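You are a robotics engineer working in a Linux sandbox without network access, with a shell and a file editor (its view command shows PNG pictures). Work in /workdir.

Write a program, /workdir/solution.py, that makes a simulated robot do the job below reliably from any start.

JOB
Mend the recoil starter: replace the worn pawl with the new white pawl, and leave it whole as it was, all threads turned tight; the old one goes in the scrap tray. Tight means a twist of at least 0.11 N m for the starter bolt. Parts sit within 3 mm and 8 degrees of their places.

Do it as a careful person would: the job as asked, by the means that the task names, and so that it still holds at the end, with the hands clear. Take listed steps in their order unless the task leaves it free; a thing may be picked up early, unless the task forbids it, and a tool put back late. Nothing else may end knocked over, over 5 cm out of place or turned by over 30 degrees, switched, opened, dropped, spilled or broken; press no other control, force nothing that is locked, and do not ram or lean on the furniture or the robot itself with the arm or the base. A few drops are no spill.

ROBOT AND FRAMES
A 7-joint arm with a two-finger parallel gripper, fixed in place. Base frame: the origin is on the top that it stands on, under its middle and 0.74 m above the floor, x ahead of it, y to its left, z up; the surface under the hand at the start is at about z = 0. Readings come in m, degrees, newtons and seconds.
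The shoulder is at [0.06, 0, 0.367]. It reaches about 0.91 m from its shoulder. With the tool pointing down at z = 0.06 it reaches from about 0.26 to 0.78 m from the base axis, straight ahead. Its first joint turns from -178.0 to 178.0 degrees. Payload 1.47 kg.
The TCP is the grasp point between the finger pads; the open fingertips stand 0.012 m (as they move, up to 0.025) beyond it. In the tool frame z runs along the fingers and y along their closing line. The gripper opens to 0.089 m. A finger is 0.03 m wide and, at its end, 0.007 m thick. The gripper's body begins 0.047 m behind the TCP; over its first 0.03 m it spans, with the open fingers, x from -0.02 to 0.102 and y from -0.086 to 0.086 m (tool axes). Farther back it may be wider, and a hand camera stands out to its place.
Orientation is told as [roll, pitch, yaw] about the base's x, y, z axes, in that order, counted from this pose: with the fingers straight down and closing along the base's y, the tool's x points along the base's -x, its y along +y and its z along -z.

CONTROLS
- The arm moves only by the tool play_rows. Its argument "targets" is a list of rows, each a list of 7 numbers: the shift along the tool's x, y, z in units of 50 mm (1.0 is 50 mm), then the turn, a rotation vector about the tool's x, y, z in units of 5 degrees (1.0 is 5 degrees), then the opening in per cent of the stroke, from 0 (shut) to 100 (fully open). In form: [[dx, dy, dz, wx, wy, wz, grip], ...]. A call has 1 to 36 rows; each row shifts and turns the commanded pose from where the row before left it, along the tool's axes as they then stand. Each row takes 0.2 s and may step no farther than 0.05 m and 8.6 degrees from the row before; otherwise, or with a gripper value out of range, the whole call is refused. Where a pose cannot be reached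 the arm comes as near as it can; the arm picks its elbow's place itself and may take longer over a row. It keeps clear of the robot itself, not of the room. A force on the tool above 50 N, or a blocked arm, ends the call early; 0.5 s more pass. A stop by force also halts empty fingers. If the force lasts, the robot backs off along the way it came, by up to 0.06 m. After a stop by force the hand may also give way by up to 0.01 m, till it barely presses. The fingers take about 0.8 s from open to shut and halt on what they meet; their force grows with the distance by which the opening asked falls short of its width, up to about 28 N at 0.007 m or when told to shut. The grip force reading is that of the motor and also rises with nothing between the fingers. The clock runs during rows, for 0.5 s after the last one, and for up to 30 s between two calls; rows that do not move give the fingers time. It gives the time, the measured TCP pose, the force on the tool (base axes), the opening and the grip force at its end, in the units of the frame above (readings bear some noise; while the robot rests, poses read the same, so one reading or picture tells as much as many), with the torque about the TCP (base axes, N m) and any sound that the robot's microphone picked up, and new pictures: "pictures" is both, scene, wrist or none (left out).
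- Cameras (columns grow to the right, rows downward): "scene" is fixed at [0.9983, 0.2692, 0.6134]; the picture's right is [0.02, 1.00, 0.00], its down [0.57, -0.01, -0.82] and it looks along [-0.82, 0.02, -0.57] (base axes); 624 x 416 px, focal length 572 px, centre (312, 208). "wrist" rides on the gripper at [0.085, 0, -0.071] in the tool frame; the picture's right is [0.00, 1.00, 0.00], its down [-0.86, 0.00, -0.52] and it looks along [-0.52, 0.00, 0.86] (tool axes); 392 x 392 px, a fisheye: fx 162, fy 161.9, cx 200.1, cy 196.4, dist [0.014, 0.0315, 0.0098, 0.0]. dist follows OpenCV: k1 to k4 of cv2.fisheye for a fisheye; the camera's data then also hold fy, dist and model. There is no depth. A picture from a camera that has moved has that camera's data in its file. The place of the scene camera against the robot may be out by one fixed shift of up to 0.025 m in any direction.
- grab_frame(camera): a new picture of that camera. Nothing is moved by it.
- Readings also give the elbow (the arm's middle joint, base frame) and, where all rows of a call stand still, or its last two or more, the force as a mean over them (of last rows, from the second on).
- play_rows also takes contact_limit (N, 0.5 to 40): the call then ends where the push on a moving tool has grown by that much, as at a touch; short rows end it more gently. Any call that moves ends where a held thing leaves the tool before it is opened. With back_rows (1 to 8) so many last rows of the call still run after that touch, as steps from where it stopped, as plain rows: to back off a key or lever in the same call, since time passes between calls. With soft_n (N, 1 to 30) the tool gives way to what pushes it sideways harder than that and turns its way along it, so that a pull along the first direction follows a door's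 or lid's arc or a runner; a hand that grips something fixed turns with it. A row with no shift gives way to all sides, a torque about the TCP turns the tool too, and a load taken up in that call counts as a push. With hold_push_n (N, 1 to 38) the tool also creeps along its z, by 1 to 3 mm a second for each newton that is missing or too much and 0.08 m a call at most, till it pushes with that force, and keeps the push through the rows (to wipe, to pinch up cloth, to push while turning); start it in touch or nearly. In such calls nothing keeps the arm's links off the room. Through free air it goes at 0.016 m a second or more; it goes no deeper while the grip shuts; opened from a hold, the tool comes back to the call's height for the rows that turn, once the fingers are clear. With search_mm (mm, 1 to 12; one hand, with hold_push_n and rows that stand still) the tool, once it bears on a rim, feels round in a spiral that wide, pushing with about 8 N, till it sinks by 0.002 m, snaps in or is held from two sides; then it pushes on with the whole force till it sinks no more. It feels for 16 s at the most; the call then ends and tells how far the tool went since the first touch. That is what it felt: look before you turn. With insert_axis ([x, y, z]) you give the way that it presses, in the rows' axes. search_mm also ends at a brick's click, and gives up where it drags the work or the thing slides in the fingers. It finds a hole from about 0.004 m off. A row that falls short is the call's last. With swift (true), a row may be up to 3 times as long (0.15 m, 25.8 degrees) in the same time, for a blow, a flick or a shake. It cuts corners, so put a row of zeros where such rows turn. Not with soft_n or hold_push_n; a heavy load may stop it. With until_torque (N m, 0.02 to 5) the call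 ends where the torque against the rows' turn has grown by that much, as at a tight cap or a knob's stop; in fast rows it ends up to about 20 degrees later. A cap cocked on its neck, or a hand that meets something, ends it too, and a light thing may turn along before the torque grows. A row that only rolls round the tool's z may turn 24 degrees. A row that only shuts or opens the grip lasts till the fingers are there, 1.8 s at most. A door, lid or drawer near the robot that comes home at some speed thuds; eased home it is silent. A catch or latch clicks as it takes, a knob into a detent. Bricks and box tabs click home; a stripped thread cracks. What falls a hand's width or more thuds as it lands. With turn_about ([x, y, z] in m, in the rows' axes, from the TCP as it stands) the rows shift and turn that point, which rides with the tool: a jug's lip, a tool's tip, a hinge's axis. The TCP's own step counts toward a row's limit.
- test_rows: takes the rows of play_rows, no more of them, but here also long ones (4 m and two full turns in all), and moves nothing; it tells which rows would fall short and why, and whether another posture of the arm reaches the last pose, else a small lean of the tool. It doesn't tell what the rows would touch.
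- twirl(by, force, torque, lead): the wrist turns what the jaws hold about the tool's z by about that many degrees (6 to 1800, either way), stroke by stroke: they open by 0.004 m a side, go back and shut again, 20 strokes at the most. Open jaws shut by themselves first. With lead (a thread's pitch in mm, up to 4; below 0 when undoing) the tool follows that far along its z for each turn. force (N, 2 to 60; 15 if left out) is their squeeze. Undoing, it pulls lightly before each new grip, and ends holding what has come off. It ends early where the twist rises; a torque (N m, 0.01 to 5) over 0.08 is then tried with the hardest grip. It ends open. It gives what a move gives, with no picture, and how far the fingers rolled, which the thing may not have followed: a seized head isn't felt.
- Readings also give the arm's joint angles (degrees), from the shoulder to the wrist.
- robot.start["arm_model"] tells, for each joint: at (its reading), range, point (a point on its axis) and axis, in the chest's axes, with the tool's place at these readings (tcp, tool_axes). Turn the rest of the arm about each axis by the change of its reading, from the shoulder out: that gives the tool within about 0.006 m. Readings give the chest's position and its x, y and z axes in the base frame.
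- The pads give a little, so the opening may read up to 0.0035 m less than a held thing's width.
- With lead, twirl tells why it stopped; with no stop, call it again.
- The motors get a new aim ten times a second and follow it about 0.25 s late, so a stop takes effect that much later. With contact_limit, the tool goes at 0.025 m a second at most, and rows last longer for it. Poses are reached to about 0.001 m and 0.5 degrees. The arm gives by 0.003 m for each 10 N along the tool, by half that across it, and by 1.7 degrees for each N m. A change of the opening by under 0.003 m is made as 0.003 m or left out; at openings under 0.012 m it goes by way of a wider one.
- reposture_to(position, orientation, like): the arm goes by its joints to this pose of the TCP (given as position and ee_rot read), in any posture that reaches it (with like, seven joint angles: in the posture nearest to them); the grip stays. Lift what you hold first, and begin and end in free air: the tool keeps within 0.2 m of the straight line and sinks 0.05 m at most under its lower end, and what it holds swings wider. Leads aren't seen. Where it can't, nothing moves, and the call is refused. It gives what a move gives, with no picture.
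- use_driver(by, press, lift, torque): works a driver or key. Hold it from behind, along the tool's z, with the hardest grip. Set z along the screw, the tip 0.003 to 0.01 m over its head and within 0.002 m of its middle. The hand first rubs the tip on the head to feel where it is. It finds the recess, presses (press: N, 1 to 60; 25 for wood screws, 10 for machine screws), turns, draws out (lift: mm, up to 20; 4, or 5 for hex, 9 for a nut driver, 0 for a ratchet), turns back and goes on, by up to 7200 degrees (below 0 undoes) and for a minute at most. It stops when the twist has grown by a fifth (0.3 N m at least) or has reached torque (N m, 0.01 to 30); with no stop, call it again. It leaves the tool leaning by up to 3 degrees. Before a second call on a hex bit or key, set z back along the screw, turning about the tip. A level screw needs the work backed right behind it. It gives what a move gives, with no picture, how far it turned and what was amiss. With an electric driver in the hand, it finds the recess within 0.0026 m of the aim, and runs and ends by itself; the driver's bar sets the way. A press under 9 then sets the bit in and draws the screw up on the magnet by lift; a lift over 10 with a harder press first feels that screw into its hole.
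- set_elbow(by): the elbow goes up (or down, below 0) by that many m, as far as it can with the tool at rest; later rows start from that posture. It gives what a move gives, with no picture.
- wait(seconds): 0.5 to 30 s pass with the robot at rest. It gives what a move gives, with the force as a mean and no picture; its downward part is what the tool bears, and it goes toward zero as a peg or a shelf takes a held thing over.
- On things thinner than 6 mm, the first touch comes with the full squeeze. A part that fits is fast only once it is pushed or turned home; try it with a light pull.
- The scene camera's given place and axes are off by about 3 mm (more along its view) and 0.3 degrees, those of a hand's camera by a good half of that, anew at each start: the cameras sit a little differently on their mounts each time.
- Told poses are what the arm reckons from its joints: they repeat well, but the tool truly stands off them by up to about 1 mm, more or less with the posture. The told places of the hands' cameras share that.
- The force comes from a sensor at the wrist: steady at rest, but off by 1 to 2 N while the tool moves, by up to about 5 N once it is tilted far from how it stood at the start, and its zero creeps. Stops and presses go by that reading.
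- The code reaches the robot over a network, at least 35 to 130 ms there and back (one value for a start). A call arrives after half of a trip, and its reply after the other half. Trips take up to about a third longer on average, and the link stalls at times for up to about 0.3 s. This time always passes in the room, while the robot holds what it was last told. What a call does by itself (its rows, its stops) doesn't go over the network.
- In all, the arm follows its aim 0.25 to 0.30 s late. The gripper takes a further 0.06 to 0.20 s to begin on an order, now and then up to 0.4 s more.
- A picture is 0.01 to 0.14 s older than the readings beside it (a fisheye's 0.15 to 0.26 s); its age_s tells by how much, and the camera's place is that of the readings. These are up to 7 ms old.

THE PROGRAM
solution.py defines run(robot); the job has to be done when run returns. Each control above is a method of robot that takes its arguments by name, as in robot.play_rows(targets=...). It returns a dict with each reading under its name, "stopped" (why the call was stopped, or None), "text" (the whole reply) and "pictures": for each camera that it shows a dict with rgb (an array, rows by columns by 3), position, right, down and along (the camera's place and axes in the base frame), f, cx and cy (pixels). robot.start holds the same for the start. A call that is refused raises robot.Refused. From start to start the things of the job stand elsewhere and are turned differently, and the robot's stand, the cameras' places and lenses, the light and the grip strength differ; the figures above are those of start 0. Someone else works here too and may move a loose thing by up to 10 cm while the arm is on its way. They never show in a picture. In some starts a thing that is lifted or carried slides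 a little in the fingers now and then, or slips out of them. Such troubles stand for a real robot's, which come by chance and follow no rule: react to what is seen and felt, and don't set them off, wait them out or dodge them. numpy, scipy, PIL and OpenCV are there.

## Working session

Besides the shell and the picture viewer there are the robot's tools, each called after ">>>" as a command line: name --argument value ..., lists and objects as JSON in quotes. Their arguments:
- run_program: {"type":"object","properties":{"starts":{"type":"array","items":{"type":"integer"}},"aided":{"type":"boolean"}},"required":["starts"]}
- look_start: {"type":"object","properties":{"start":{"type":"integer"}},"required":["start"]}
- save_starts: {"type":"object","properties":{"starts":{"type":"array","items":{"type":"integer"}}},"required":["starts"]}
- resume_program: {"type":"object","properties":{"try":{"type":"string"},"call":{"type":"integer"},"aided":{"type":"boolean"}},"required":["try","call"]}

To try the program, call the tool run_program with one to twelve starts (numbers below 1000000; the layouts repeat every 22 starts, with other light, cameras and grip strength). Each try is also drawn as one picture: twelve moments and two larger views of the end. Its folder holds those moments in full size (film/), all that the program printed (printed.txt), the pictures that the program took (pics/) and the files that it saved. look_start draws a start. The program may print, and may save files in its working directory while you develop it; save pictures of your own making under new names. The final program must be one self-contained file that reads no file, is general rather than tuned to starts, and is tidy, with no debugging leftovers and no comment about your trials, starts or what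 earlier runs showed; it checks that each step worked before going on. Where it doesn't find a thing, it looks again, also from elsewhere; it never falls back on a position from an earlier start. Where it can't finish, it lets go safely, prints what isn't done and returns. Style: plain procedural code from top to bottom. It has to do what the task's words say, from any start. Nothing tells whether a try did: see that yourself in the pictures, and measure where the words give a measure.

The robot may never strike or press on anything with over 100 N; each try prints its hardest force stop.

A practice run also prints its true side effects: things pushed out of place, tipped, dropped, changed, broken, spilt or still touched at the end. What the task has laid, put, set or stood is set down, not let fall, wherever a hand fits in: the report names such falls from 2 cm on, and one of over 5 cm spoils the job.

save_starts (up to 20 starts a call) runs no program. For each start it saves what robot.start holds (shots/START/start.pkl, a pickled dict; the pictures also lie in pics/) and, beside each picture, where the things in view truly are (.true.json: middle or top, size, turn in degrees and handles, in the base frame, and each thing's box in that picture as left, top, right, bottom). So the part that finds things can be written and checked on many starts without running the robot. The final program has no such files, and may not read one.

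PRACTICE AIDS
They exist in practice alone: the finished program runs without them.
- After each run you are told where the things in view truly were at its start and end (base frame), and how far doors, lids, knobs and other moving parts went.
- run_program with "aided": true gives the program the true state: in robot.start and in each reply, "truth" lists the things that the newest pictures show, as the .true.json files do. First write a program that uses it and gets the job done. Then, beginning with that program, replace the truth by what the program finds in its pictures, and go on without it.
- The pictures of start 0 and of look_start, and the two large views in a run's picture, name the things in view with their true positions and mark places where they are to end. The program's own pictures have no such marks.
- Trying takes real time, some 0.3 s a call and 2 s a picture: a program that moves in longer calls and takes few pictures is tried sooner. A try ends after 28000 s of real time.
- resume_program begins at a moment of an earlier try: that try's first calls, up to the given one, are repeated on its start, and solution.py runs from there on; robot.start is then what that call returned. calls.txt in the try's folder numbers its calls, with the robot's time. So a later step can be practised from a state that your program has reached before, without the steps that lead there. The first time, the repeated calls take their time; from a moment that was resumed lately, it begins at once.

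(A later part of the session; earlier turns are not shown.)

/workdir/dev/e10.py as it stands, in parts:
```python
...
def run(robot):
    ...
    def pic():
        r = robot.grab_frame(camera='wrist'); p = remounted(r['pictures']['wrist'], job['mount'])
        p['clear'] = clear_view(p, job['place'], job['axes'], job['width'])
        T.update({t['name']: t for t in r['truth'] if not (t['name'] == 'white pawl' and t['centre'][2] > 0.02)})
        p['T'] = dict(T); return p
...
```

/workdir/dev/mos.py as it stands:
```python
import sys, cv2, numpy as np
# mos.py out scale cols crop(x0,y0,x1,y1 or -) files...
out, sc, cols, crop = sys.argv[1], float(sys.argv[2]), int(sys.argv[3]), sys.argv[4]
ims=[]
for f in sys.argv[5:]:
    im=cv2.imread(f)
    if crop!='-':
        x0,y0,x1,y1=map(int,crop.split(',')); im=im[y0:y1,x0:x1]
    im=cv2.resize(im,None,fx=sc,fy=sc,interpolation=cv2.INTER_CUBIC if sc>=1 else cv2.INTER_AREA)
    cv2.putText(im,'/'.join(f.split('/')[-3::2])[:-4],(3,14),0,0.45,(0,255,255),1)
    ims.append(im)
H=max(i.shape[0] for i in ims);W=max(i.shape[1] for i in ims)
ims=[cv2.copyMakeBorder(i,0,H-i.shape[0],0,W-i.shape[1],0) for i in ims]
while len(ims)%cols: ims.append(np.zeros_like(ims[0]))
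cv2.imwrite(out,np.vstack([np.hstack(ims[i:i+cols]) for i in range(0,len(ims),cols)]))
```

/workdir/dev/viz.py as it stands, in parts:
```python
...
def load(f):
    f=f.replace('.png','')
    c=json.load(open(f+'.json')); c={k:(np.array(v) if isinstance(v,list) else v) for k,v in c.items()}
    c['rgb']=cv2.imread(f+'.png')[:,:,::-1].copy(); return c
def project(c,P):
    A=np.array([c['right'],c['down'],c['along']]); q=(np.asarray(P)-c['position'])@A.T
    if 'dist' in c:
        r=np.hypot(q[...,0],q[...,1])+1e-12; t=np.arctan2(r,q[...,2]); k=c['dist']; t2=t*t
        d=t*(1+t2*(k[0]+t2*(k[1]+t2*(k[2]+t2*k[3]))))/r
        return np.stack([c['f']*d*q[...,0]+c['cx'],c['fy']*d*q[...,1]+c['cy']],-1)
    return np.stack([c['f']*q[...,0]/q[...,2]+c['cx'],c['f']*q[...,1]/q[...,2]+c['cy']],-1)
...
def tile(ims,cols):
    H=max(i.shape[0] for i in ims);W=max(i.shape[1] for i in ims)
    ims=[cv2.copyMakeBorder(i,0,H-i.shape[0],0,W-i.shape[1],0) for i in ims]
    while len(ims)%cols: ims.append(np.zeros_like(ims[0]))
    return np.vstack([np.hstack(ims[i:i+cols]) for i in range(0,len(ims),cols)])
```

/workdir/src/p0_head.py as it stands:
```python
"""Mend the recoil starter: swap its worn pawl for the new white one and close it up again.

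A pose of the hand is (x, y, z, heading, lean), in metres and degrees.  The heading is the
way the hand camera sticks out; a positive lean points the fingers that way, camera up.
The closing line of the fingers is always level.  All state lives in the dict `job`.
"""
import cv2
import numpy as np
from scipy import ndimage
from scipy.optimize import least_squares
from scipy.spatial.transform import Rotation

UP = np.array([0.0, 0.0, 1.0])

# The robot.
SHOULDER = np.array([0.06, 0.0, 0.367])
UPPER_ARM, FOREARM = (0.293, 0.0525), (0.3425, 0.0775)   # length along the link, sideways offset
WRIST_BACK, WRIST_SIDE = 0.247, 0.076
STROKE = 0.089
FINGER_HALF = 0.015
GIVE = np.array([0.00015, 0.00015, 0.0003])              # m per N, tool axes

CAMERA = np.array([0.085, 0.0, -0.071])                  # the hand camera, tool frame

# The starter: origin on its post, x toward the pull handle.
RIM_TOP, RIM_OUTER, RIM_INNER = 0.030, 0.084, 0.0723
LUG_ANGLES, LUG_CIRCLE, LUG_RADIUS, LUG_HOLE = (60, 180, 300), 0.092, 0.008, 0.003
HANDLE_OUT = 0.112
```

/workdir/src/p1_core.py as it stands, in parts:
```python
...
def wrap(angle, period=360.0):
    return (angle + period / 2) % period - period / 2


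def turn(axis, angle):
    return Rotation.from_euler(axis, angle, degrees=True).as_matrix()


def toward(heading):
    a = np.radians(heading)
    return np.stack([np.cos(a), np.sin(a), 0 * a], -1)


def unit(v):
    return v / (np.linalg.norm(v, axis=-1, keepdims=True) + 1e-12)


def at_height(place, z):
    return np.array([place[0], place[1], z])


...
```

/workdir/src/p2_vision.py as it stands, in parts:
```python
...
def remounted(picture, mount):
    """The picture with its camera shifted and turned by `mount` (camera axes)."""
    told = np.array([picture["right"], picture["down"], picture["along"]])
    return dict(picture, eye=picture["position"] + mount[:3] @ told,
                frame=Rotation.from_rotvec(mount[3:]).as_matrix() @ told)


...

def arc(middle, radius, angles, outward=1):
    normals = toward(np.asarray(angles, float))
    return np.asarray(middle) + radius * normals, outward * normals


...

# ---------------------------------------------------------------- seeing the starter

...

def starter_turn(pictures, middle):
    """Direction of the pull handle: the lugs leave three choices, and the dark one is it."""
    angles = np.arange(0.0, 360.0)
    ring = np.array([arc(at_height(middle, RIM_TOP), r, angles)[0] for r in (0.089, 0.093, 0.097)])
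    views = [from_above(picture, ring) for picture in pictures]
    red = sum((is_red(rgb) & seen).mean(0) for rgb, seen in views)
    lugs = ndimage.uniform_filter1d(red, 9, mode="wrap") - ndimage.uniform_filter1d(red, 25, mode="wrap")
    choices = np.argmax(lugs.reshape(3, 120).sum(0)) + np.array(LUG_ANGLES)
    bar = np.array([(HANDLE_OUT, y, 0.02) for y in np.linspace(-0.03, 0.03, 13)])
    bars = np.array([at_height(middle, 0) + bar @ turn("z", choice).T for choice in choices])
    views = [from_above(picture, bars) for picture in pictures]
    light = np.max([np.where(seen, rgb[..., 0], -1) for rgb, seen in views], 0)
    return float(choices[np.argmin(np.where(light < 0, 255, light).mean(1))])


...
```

View /workdir/runs/011_start13/film.png

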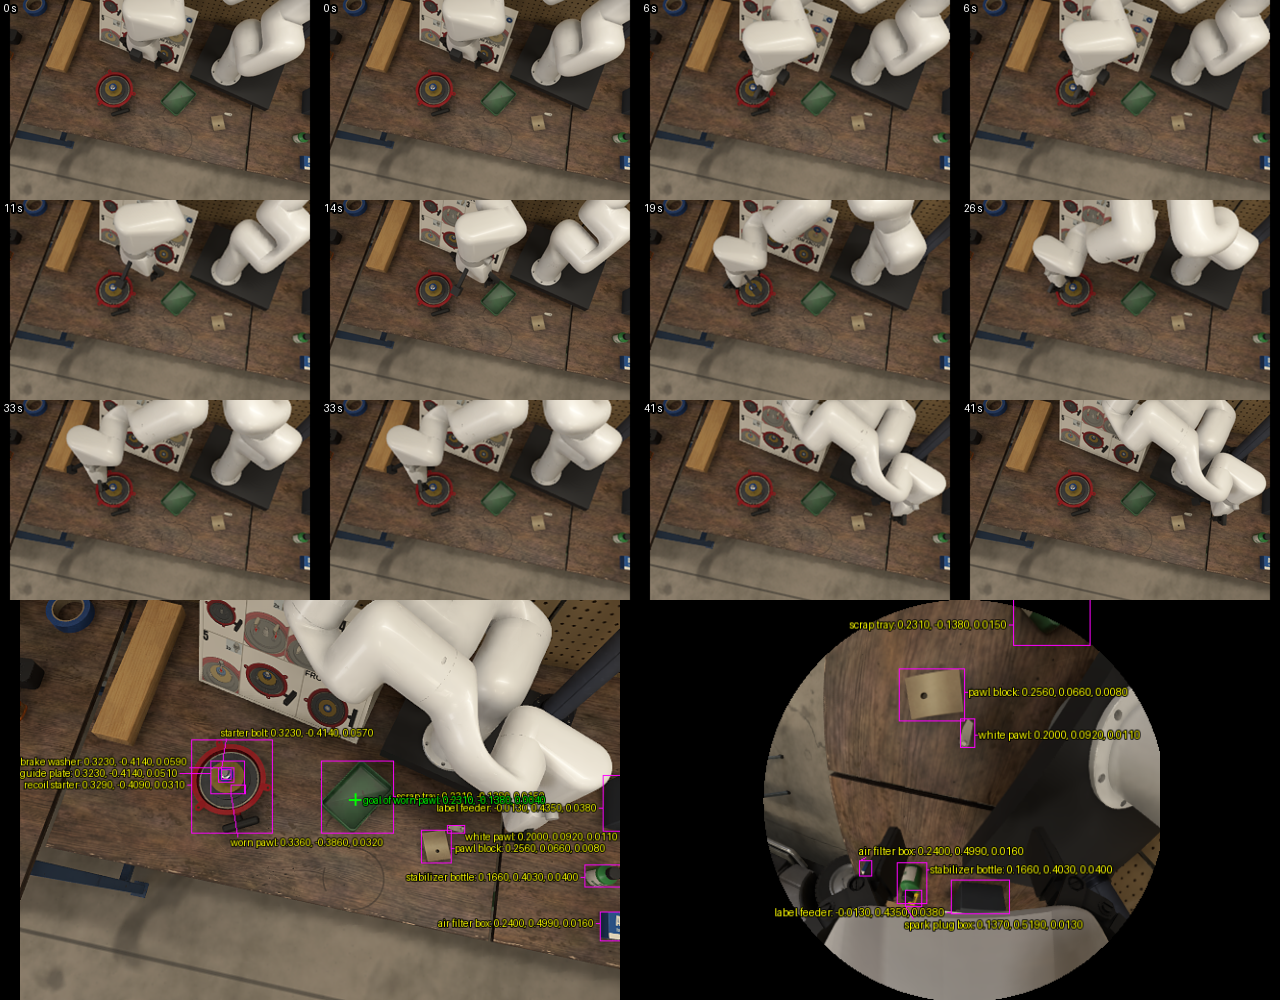

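```bash
cd /workdir && cat > dev/env.py <<'E'
import pickle, sys, time, glob, json
exec(''.join(open(f).read() for f in sorted(glob.glob('/workdir/src/p*.py'))))
from viz import tile
import viz
def data(s): return pickle.load(open('/workdir/keep/d/%d.pkl' % s, 'rb'))
ALL = sorted(int(f.split('/')[-1][:-4]) for f in glob.glob('/workdir/keep/d/*.pkl'))
def crop(p, c, half, scale, gain=1):
    u, v = np.round(project(p, c)).astype(int)
    im = cv2.getRectSubPix(np.ascontiguousarray(p['rgb'][:, :, ::-1]), (2*half+1, 2*half+1), (float(u), float(v)))
    im = cv2.resize(im, None, fx=scale, fy=scale, interpolation=cv2.INTER_CUBIC)
    return cv2.convertScaleAbs(im, alpha=gain), lambda P: (project(p, P) - [u - half, v - half] + 0.5) * scale - 0.5
def loadpic(f, mount=np.zeros(6)):
    p = remounted(viz.load(f), mount); p['clear'] = np.ones(p['rgb'].shape[:2], np.uint8); return p
E
cat > dev/t2.py <<'E'
from env import *
ims=[]
for s in ALL:
    D=data(s)
    for p in D['white pawl']:
        im,_=crop(p,D['T']['white pawl']['centre'],28,3); cv2.putText(im,str(s),(2,12),0,.45,(0,255,255)); ims.append(im)
cv2.imwrite('/tmp/a.png',tile(ims,8))
print(p.keys(), p['rgb'].dtype, p['rgb'].shape)
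E
python3 dev/t2.py
```

```text
dict_keys(['position', 'right', 'down', 'along', 'f', 'cx', 'cy', 'fy', 'dist', 'model', 'age_s', 'rgb', 'eye', 'frame', 'clear', 'T']) uint8 (392, 392, 3)
```

View /tmp/a.png

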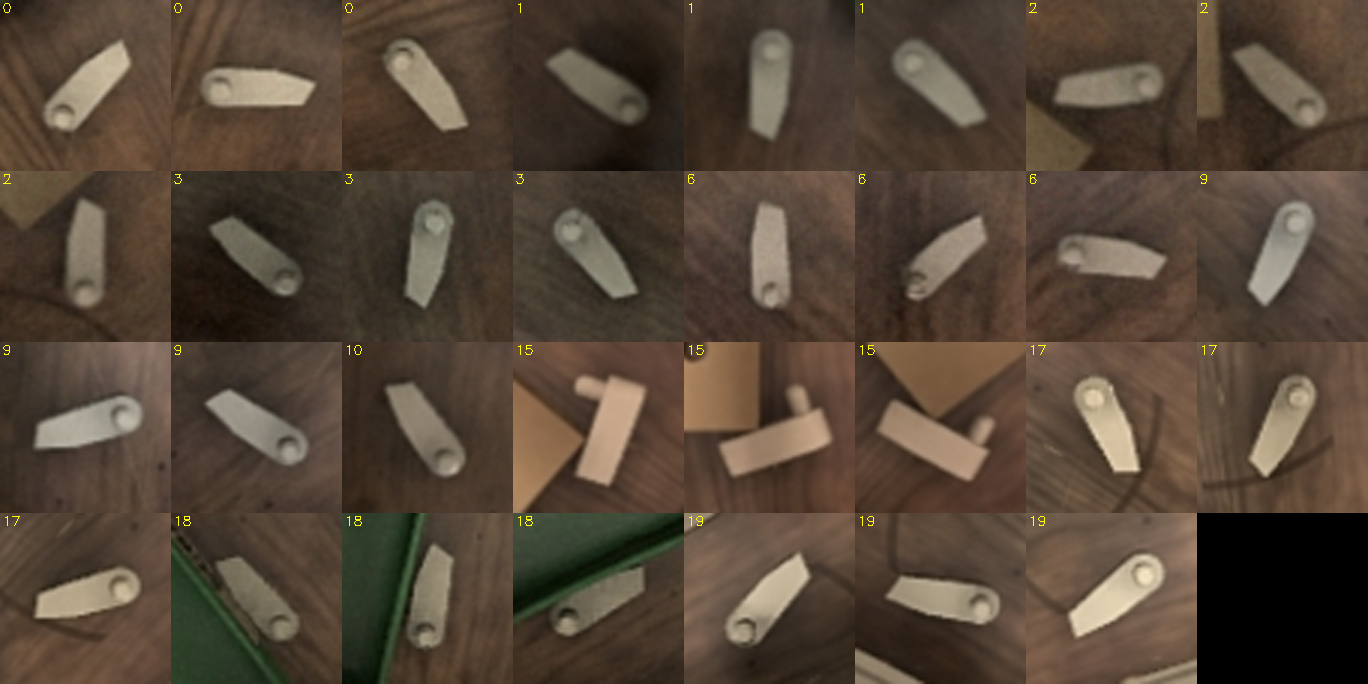

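```bash
cd /workdir && cat > dev/t3.py <<'E'
from env import *
ims=[]
for s in (0,1,9,10,19,17):
    D=data(s)
    for p in (D['survey'][0],D['survey'][4],D['cal'][0],D['cal'][2]): ims.append(p['rgb'][:,:,::-1])
cv2.imwrite('/tmp/a.png',tile(ims[:16],4))
E
python3 dev/t3.py
```

```text
(no output)
```

View /tmp/a.png

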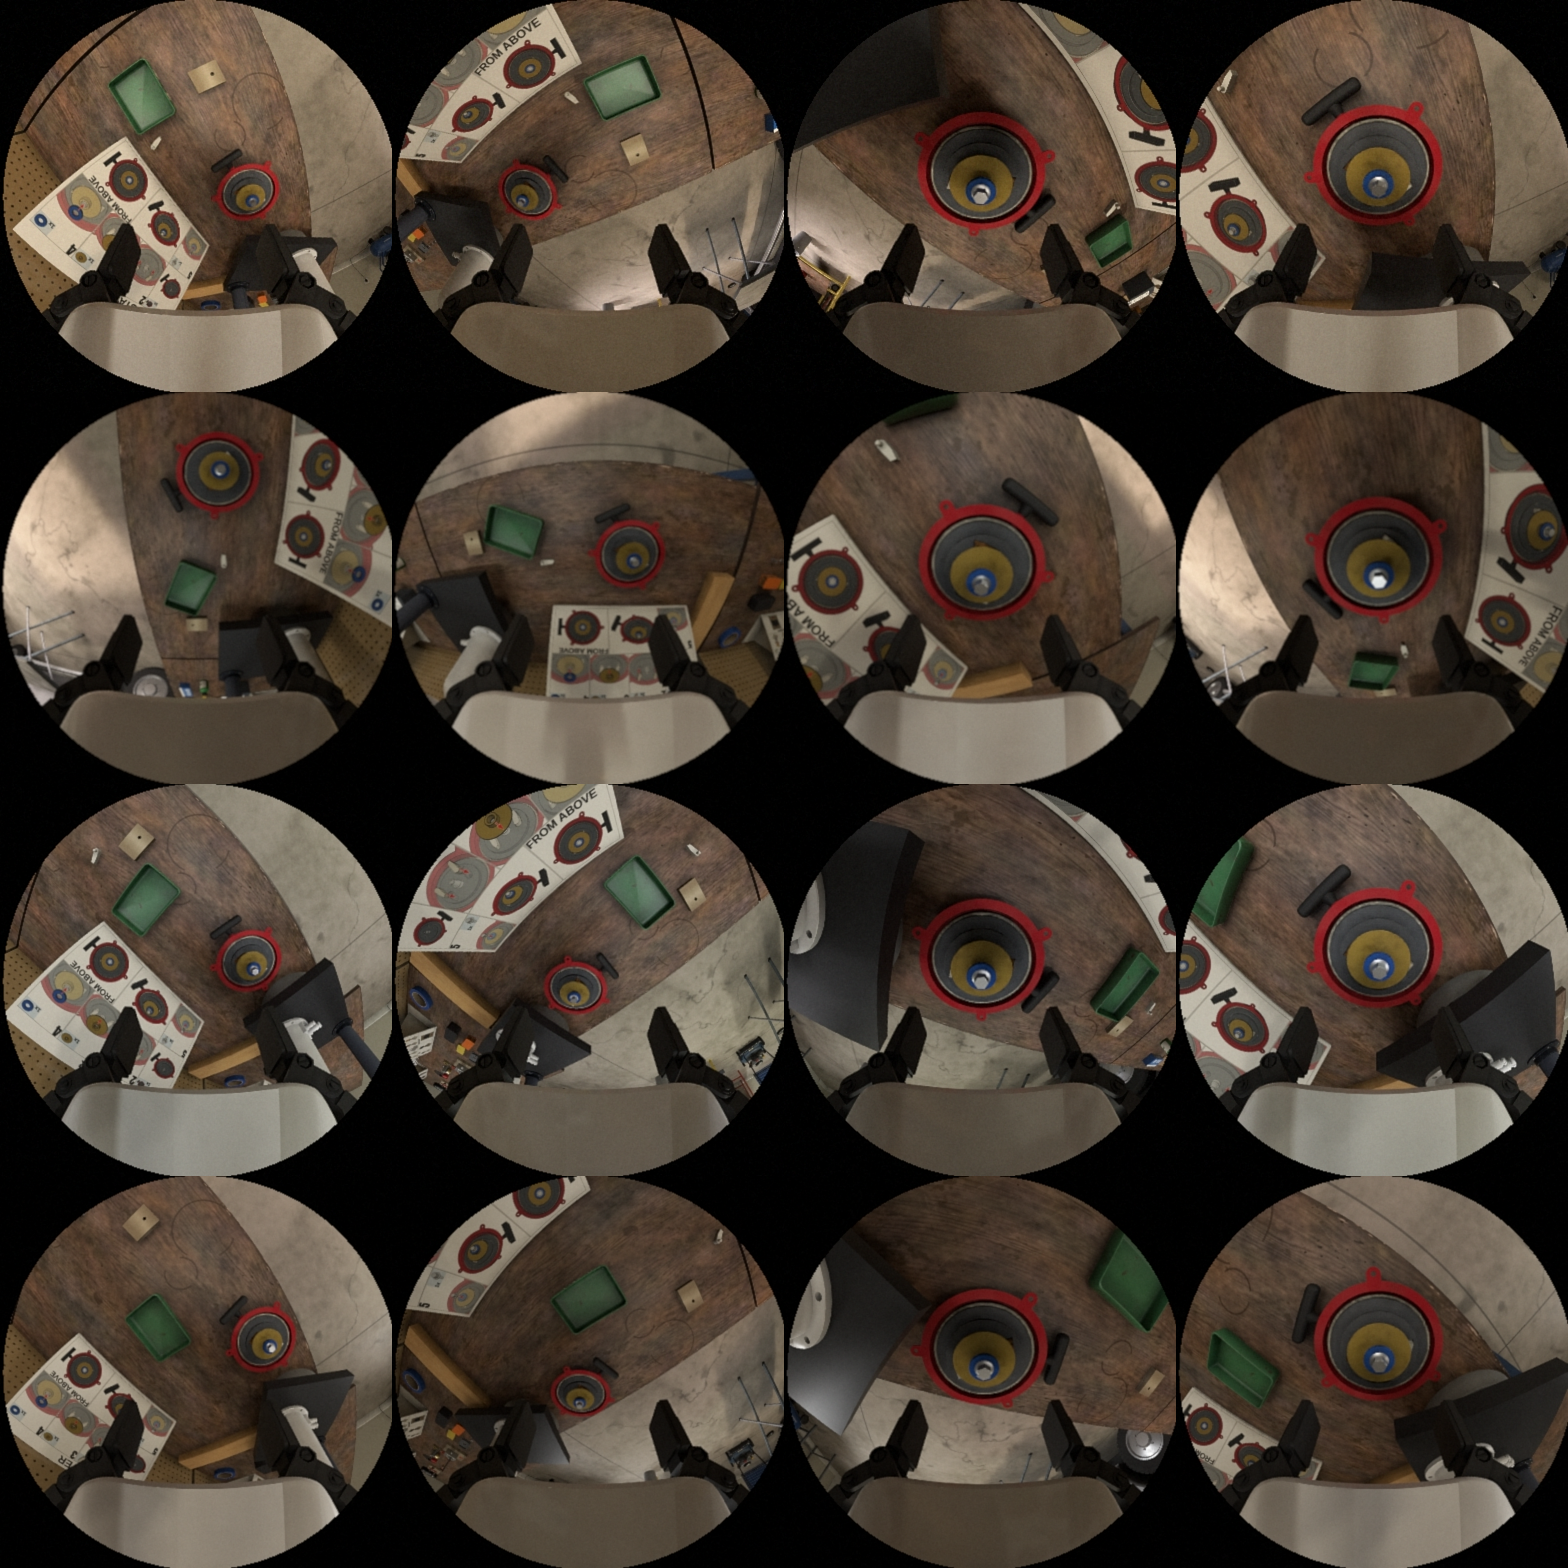

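```bash
cd /workdir && python3 dev/mos.py /tmp/a.png 1.6 4 80,60,320,300 keep/009/1{47,54,60,63,66,70,73,76,79,85,91,97}_wrist.png keep/009/2{03,12,17,20}_wrist.png; cat dev/e8.py; cat dev/e3.py | head -60
```

```text
def snap(robot, *n):
    robot.wait(seconds=0.5); tr(robot, *(n or ['none']))
def run(robot):
    note(robot.start); S['g'] = 0
    b = np.array([0.2382, 0.2311, 0])
    R = down(228)
    spot = np.array([0.42, 0.31, 0]); w = 0.024
    snap(robot)
    move(robot, spot + [0, 0, 0.105], R); move(robot, spot + [0, 0, 0.04], R)
    shift(robot, [0, 0, -0.02], n=8, contact_limit=3); short('down')
    grip(robot, pct(w + 0.015)); shift(robot, [0, 0, 0.03]); tr(robot, 'plate')
    shift(robot, [0, 0, 0.06], n=2)
    move(robot, b + [0, 0, 0.12], R, grip=100)
    for yaw in (228 - 135, 228 - 90, 228 - 45, 228, 228 + 45, 228 + 90, 228 + 135):
        move(robot, b + [0, 0, 0.065], down(yaw)); snap(robot, 'pawl' if yaw == 228 else 'none')
    move(robot, b + [0, 0, 0.1], down(228 + 90))
    for yaw in (228 + 90, 228 + 150):
        R = down(yaw); o = R @ np.array([0.085, 0, 0])
        move(robot, b - o + [0, 0, 0.1], R); move(robot, b - o + [0, 0, 0.058], R, step=0.005, contact_limit=3); snap(robot)
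        move(robot, b - o + [0, 0, 0.1], R)
    move(robot, b + [0, 0, 0.12], down(228))
    # the worn pawl, across its width
    c = np.array([0.246, 0.261, 0]); R = down(52 + 90)
    move(robot, c + [0, 0, 0.12], R, grip=pct(0.022))
    move(robot, c + [0, 0, 0.08], R); snap(robot)
    move(robot, c + [0, 0, 0.05], R, step=0.003, contact_limit=3); short('touch')
    shift(robot, [0, 0, 0.001]); grip(robot, 0); short('shut'); snap(robot, 'worn', 'recoil')
    for i in range(6):
        shift(robot, [0, 0, 0.002]); short('up')
    shift(robot, [0, 0, 0.03], n=3); snap(robot, 'worn', 'recoil')
    move(robot, c + [0, 0, 0.12], R)
    t = np.array([0.435, 0.513, 0])
    move(robot, t + [0, 0, 0.12], R); snap(robot); move(robot, t + [0, 0, 0.05], R); snap(robot)
    shift(robot, [0, 0, -0.02], n=8, contact_limit=3); short('down')
    grip(robot, pct(0.04)); shift(robot, [0, 0, 0.02]); snap(robot, 'worn')
    move(robot, t + [0, 0, 0.12], R)
    move(robot, b + [0, 0, 0.12], R, grip=100)
    for yaw in (228 - 135, 228 - 45, 228 + 45, 228 + 135):
        move(robot, b + [0, 0, 0.065], down(yaw)); snap(robot)
    move(robot, b + [0, 0, 0.15], down(228))
    robot.grab_frame(camera='scene')
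def run(robot):
    note(robot.start); S['g'] = pct(0.035)
    show('start')
    roll(robot, 120); short('wind')
    for i in range(16):
        grip(robot, 0); short('shut')
        roll(robot, -240); short('turned')
        if i >= 8:
            shift(robot, [0, 0, 0.002]); short('pull')
            if S['r']['contact_force'][2] > -1.5:
                shift(robot, [0, 0, 0.002]); short('pull2')
                break
            shift(robot, [0, 0, -0.002])
        tr(robot, 'bolt', 'recoil')
        grip(robot, pct(0.028))
        roll(robot, 240, dz=-0.00083)
    tr(robot, 'bolt', 'recoil')
    shift(robot, [0, 0, 0.04], n=10); short('up')
    tr(robot, 'bolt', 'recoil')
    robot.grab_frame(camera='scene')
```

View /tmp/a.png

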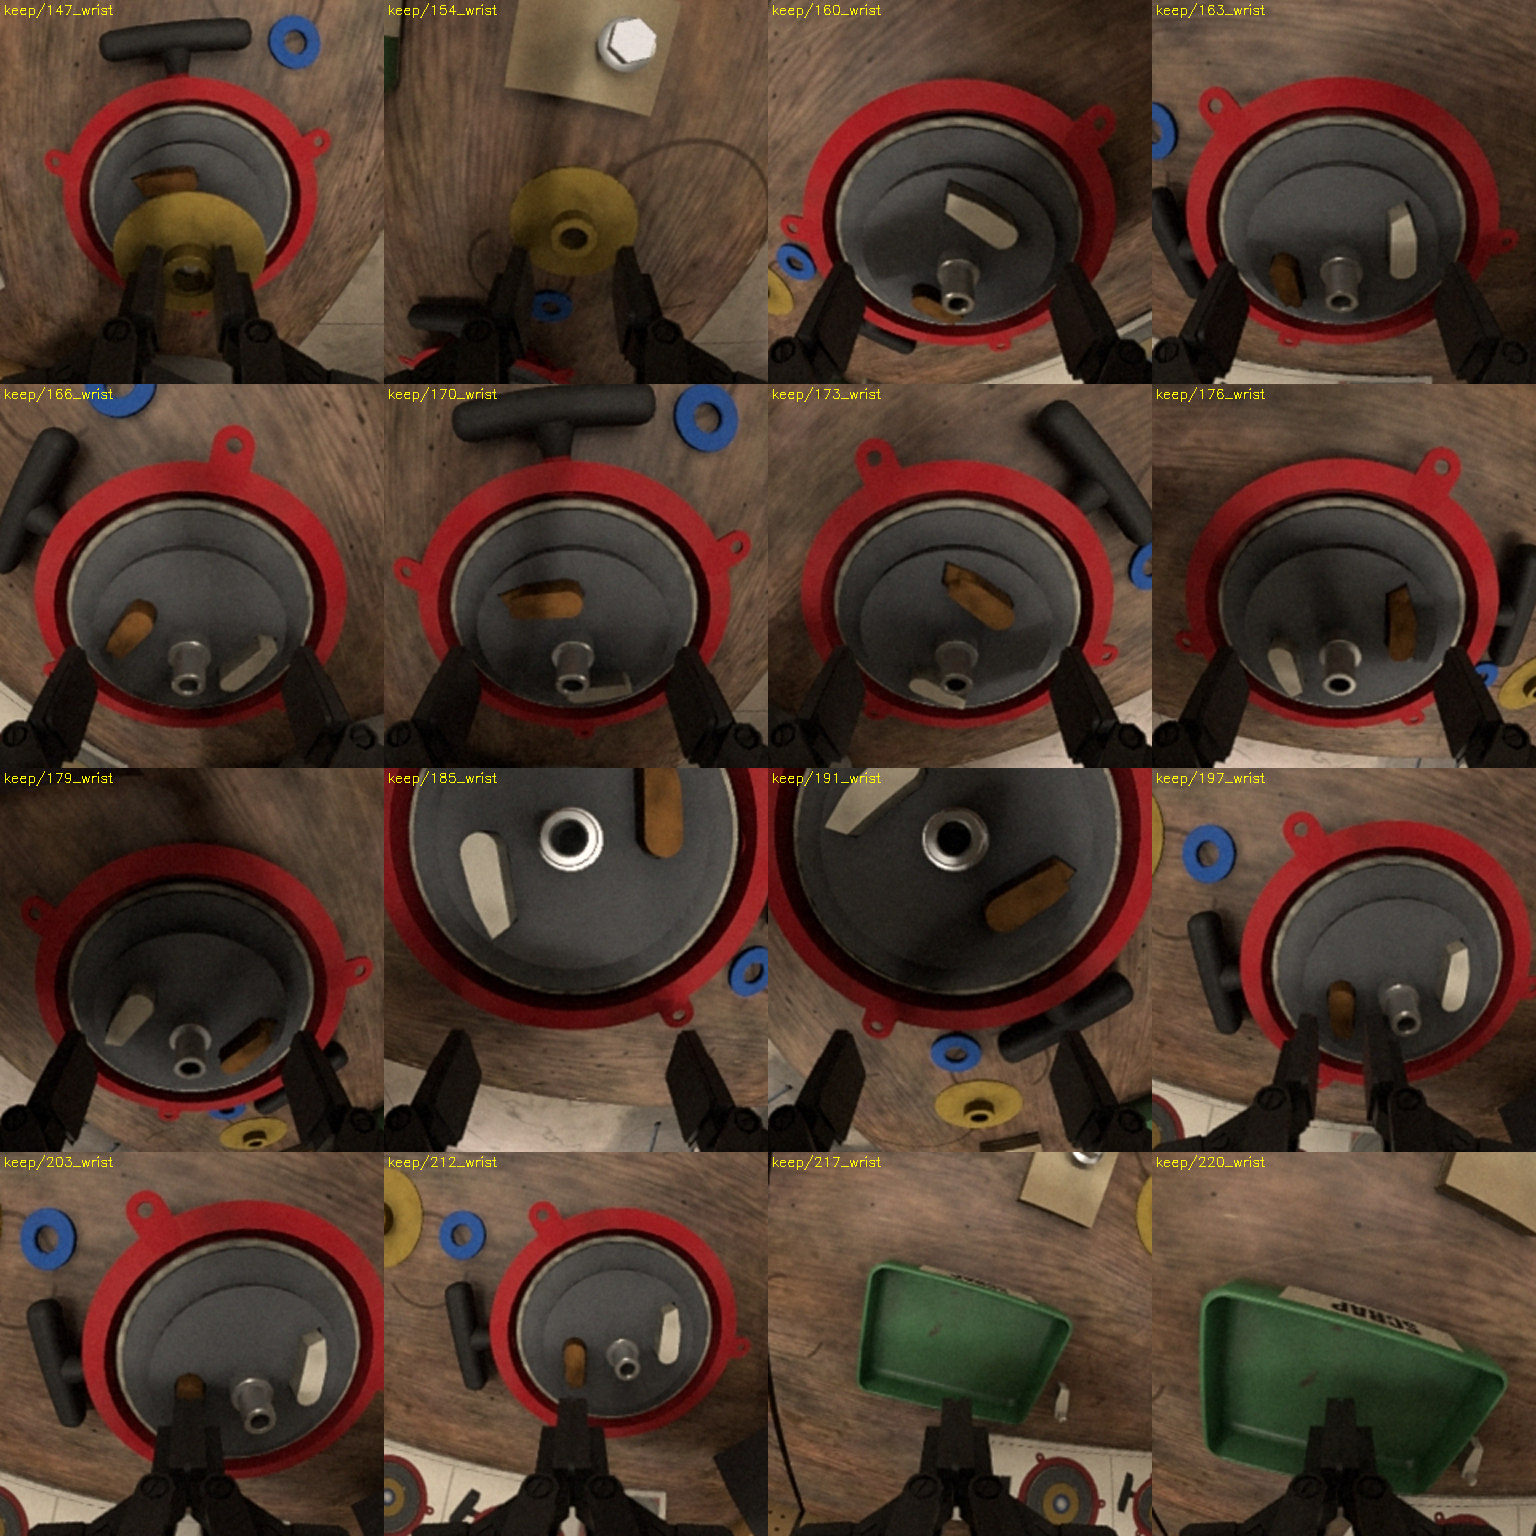

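```bash
cd /workdir && python3 - <<'E'
s=open('src/p2_vision.py').read()
a=s.index('def arc(middle'); 
s=s[:a]+'''# ---------------------------------------------------------------- fitting shapes to pictures

def disc(radius, *heights, at=(0, 0)):
    rim = radius * toward(np.arange(0.0, 360.0, 5 if radius > 0.02 else 15))
    return np.vstack([rim + at_height(at, z) for z in heights])


def slab(outline, *heights):
    return np.array([(x, y, z) for x, y in outline for z in heights])


def box(half_x, half_y, *heights):
    return slab([(half_x, half_y), (-half_x, half_y), (-half_x, -half_y), (half_x, -half_y)], *heights)


def shape_of(name):
    """Convex pieces, holes, and the mix of colours in which the thing stands out bright."""
    if name == "starter":
        lugs = [LUG_CIRCLE * toward(angle) for angle in LUG_ANGLES]
        ears = [np.vstack([disc(LUG_RADIUS, RIM_TOP, at=k * lug) for k in (0.8, 1)]) for lug in lugs]
        holes = [disc(RIM_INNER, RIM_TOP)] + [disc(LUG_HOLE, RIM_TOP, at=lug) for lug in lugs]
        return [disc(RIM_OUTER, RIM_TOP)] + ears, holes, RED
    return {"pawl": ([PAWL_BODY(0, PAWL_THICK), np.vstack([disc(PEG_RADIUS, 0, 0.002 - PEG_LENGTH), disc(0.002, -PEG_LENGTH)])], [], WHITE),
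            }[name]


def silhouette(picture, pieces, holes, axes, place):
    """Points on a shape's outline, in its own frame, and the pixel normals that lead off it."""
    rims = []
    for corners in pieces + holes:
        uv = np.float32(project(picture, place + corners @ axes.T))
        order = cv2.convexHull(uv, returnPoints=False)[:, 0]
        order = np.r_[order, order[0]]
        rims.append((corners[order], uv[order]))
    points, normals = [], []
    for index, (corners, uv) in enumerate(rims):
        sides = np.diff(uv, axis=0)
        run = np.r_[0, np.cumsum(np.linalg.norm(sides, axis=1))]
        at = np.arange(0.01, run[-1], max(1.2, run[-1] / 100))
        spots = np.stack([np.interp(at, run, column) for column in np.c_[corners, uv].T], -1)
        keep = np.ones(len(at), bool)
        for other in range(len(pieces)):
            if other != index < len(pieces):
                keep &= [cv2.pointPolygonTest(rims[other][1], tuple(spot[3:]), True) < -1 for spot in spots]
        outward = unit(sides[np.searchsorted(run, at) - 1])[:, ::-1] * [1, -1]
        points.append(spots[keep, :3])
        normals.append(outward[keep] * (1 if index < len(pieces) else -1))
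    return np.vstack(points), np.vstack(normals)


def find_edges(picture, image, uv, normals, reach):
    """Where `image` falls most steeply along each normal: the pixels, and the fall (nan if hidden)."""
    steps = np.arange(-reach - 1, reach + 1.01, 0.25)
    line = (uv[:, None] + steps[:, None] * normals[:, None]).transpose(2, 0, 1)[::-1]
    values = ndimage.map_coordinates(image, line, order=1)
    fall = -4 * ndimage.gaussian_filter1d(values, 3, axis=1, order=1, mode="nearest")
    best = np.argmax((fall * (1 - 0.5 * (steps / reach) ** 2))[:, 4:-4], 1) + 4
    rows = np.arange(len(best))
    for _ in range(2):
        best += np.sign(fall[rows, best + 1] - fall[rows, best - 1]).astype(int) * (
            fall[rows, best] < np.maximum(fall[rows, best + 1], fall[rows, best - 1]))
    a, b, c = (fall[rows, best + k] for k in (-1, 0, 1))
    pixels = uv + (steps[best] + 0.125 * np.clip((a - c) / (a - 2 * b + c - 1e-9), -1, 1))[:, None] * normals
    seen = ndimage.map_coordinates(picture["clear"], line, order=0)[:, [0, -1]].all(1)
    return pixels, np.where(seen, b * (b >= np.maximum(a, c)), np.nan)


def fit_shape(pictures, name, placing, guess, reaches, camera=None, prior=None):
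    """Fit placing(values) -> (axes, place) to the edges seen.  Gives the values and the share that fits."""
    def misfit(values):
        axes, place = placing(values)
        parts = [np.sum((project(camera(picture, values), place + points @ axes.T) - pixels) * normals, 1)
                 for picture, points, normals, pixels in edges]
        return np.concatenate(parts + [prior(values) if prior else []])

    camera = camera or (lambda picture, values: picture)
    pieces, holes, tint = shape_of(name)
    images = [picture["rgb"] @ np.float32(tint) for picture in pictures]
    values = np.array(guess, float)
    for reach in reaches:
        axes, place = placing(values)
        edges, in_view = [], 0
        for picture, image in zip(pictures, images):
            view = camera(picture, values)
            points, normals = silhouette(view, pieces, holes, axes, place)
            pixels, fall = find_edges(view, image, project(view, place + points @ axes.T), normals, reach)
            found = fall > max(1.5, 0.2 * np.percentile(np.nan_to_num(fall), 80))
            edges.append((picture, points[found], normals[found], pixels[found]))
            in_view += np.isfinite(fall).sum()
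        count = sum(len(edge[1]) for edge in edges)
        if count < 4 * len(values):
            return values, 0.0
        result = least_squares(misfit, values, loss="cauchy", f_scale=0.2 * reach, x_scale="jac", max_nfev=20)
        values = result.x
    return values, np.sum(np.exp(-(result.fun[:count] / 0.8) ** 2)) / in_view


def standing(z):
    """Placing of a thing that stands level at height z, from (x, y) or (x, y, heading)."""
    return lambda values: (turn("z", values[2] if len(values) > 2 else 0), at_height(values, z))


def PAWL_BODY(*heights):
    return np.vstack([disc(PAWL_RADIUS, *heights), slab(PAWL_CORNERS, *heights)])

'''+s[s.index('# ---------------------------------------------------------------- seeing the starter'):s.index('def starter_turn')]
open('src/p2_vision.py','w').write(s)
open('src/p0_head.py','a').write('''
# A pawl: origin where the peg leaves the body, y toward the tip, x toward the bent side.
PAWL_RADIUS, PAWL_THICK, PEG_RADIUS, PEG_LENGTH = 0.006, 0.011, 0.0035, 0.0105
PAWL_CORNERS = [(0.005, 0.017), (0.001, 0.030), (-0.006, 0.026)]
PAWL_MIDDLE = np.array([0.0, 0.012, 0.0055])

RED, WHITE = (1, -1, 0), (-0.3, 0.3, 1)

''')
E
cat > dev/t4.py <<'E'
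from env import *
from scipy.spatial import ConvexHull
pts=np.vstack(shape_of('pawl')[0])
# stable rests
from shapely.geometry import Polygon if False else None
E
cat > dev/t4.py <<'E'
from env import *
pts=np.vstack(shape_of('pawl')[0])
RESTS={'back':turn('y',180),'straight':turn('y',-90),'bent':turn('zy',[-3.4,90]),'peg':turn('x',-20)}
def lying(rest):
    R0=RESTS[rest]; z=-((pts-PAWL_MIDDLE)@R0.T)[:,2].min()
    def placing(v):
        R=turn('z',v[2])@R0
        return R, at_height(v,z)-R@PAWL_MIDDLE
    return placing
ims=[]
for s in ALL:
    D=data(s); T=D['T']['white pawl']; c=np.array(T['centre'])
    out=[]
    for ps in [D['white pawl']]+[[p] for p in D['white pawl']]:
        t=time.time(); res=[]
        for rest in RESTS:
            for yaw in (0,180) if s!=15 else (0,90,180,270):
                v,q=fit_shape(ps,'pawl',lying(rest),np.r_[c[:2]+[.001,-.001],T['yaw']+yaw+5],(5,3,2,2)); res.append((q,rest,v))
        res.sort(key=lambda r:-r[0]); q,rest,v=res[0]; out.append(res[0])
        print(s,len(ps),rest,round(q,2),np.round((v[:2]-c[:2])*1000,2),round(wrap(v[2]-T['yaw']),1),'| next',res[1][1],round(res[1][0],2),round(time.time()-t,2))
    q,rest,v=out[0]
    for p in D['white pawl'][:1]:
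        im,f=crop(p,c,24,7,1.3); R,o=lying(rest)(v); P,N=silhouette(p,*shape_of('pawl')[:2],R,o)
        for u in f(o+P@R.T): cv2.circle(im,tuple(np.round(u).astype(int)),1,(0,0,255),-1)
        ims.append(im)
cv2.imwrite('/tmp/a.png',tile(ims,4))
E
python3 dev/t4.py
```

```text
0 3 back 0.79 [-0.09 -0.76] -179.4 | next back 0.51 0.32
0 1 back 0.91 [-0.63 -0.44] 179.7 | next peg 0.55 0.14
0 1 back 0.72 [-0.77 -1.11] -179.6 | next peg 0.53 0.14
0 1 back 0.93 [ 0.31 -0.97] -178.4 | next back 0.62 0.16
1 3 back 0.68 [0.17 0.5 ] -178.1 | next peg 0.62 0.25
1 1 back 0.93 [0.   1.33] -178.5 | next peg 0.7 0.14
1 1 back 0.8 [0.45 0.45] -178.8 | next peg 0.75 0.14
1 1 back 0.88 [-0.11  0.1 ] -178.5 | next peg 0.7 0.13
2 3 back 0.76 [-0.33  1.67] -179.0 | next peg 0.66 0.27
2 1 back 0.79 [-0.2   2.09] -179.9 | next back 0.64 0.14
2 1 back 0.9 [-0.5   1.75] -178.8 | next peg 0.72 0.13
2 1 back 0.81 [0.02 1.23] -177.9 | next peg 0.73 0.13
3 3 back 0.73 [0.41 0.19] -179.1 | next peg 0.61 0.29
3 1 back 0.92 [0.06 1.26] -179.1 | next peg 0.64 0.13
3 1 back 0.87 [0.61 0.15] -179.4 | next peg 0.75 0.14
3 1 back 0.96 [ 0.13 -0.01] -179.1 | next peg 0.67 0.14
6 3 back 0.58 [-0.18 -0.75] -179.8 | next peg 0.51 0.28
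6 1 back 0.83 [-0.62  0.1 ] -179.1 | next peg 0.71 0.13
6 1 back 0.77 [-0.56 -1.16] 179.5 | next back 0.58 0.13
6 1 back 0.76 [-0.48 -1.35] -179.2 | next back 0.58 0.13
9 3 back 0.64 [-0.26  0.53] -178.6 | next peg 0.64 0.27
9 1 back 0.91 [0.64 0.09] -179.0 | next peg 0.76 0.11
9 1 back 0.77 [-0.3   0.77] -179.8 | next back 0.63 0.13
9 1 back 0.87 [-1.28  0.57] -178.3 | next peg 0.63 0.14
10 1 back 0.95 [0.11 1.12] -178.2 | next peg 0.71 0.13
10 1 back 0.95 [0.11 1.12] -178.2 | next peg 0.71 0.13
15 3 straight 0.77 [-5.19 -1.08] -90.3 | next bent 0.59 0.64
15 1 straight 0.79 [-4.63 -1.02] -90.6 | next peg 0.65 0.3
15 1 straight 0.86 [-5.38 -1.05] -90.3 | next straight 0.7 0.33
15 1 straight 0.84 [-5.3  -1.07] -90.4 | next straight 0.71 0.34
17 3 back 0.7 [-0.32  0.4 ] -179.3 | next peg 0.6 0.25
17 1 back 0.93 [0.01 0.86] -178.4 | next peg 0.63 0.14
17 1 back 0.97 [-0.38  0.38] -179.5 | next peg 0.73 0.12
17 1 back 0.74 [-0.5  -0.65] 179.5 | next back 0.63 0.11
18 3 back 0.7 [-0.26 -0.44] -179.4 | next peg 0.53 0.25
18 1 back 0.87 [-0.73 -0.17] -178.8 | next peg 0.64 0.12
18 1 back 0.92 [-0.38 -0.59] -179.3 | next peg 0.72 0.11
18 1 back 0.61 [-0.58 -1.85] 4.4 | next peg 0.61 0.12
19 3 back 0.61 [ 0.13 -0.9 ] 179.5 | next peg 0.54 0.26
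19 1 back 0.92 [ 1.03 -0.17] 179.8 | next back 0.6 0.14
19 1 back 0.72 [ 0.58 -1.29] -179.9 | next back 0.58 0.13
19 1 back 0.88 [-0.   -1.18] 179.6 | next peg 0.62 0.13
```

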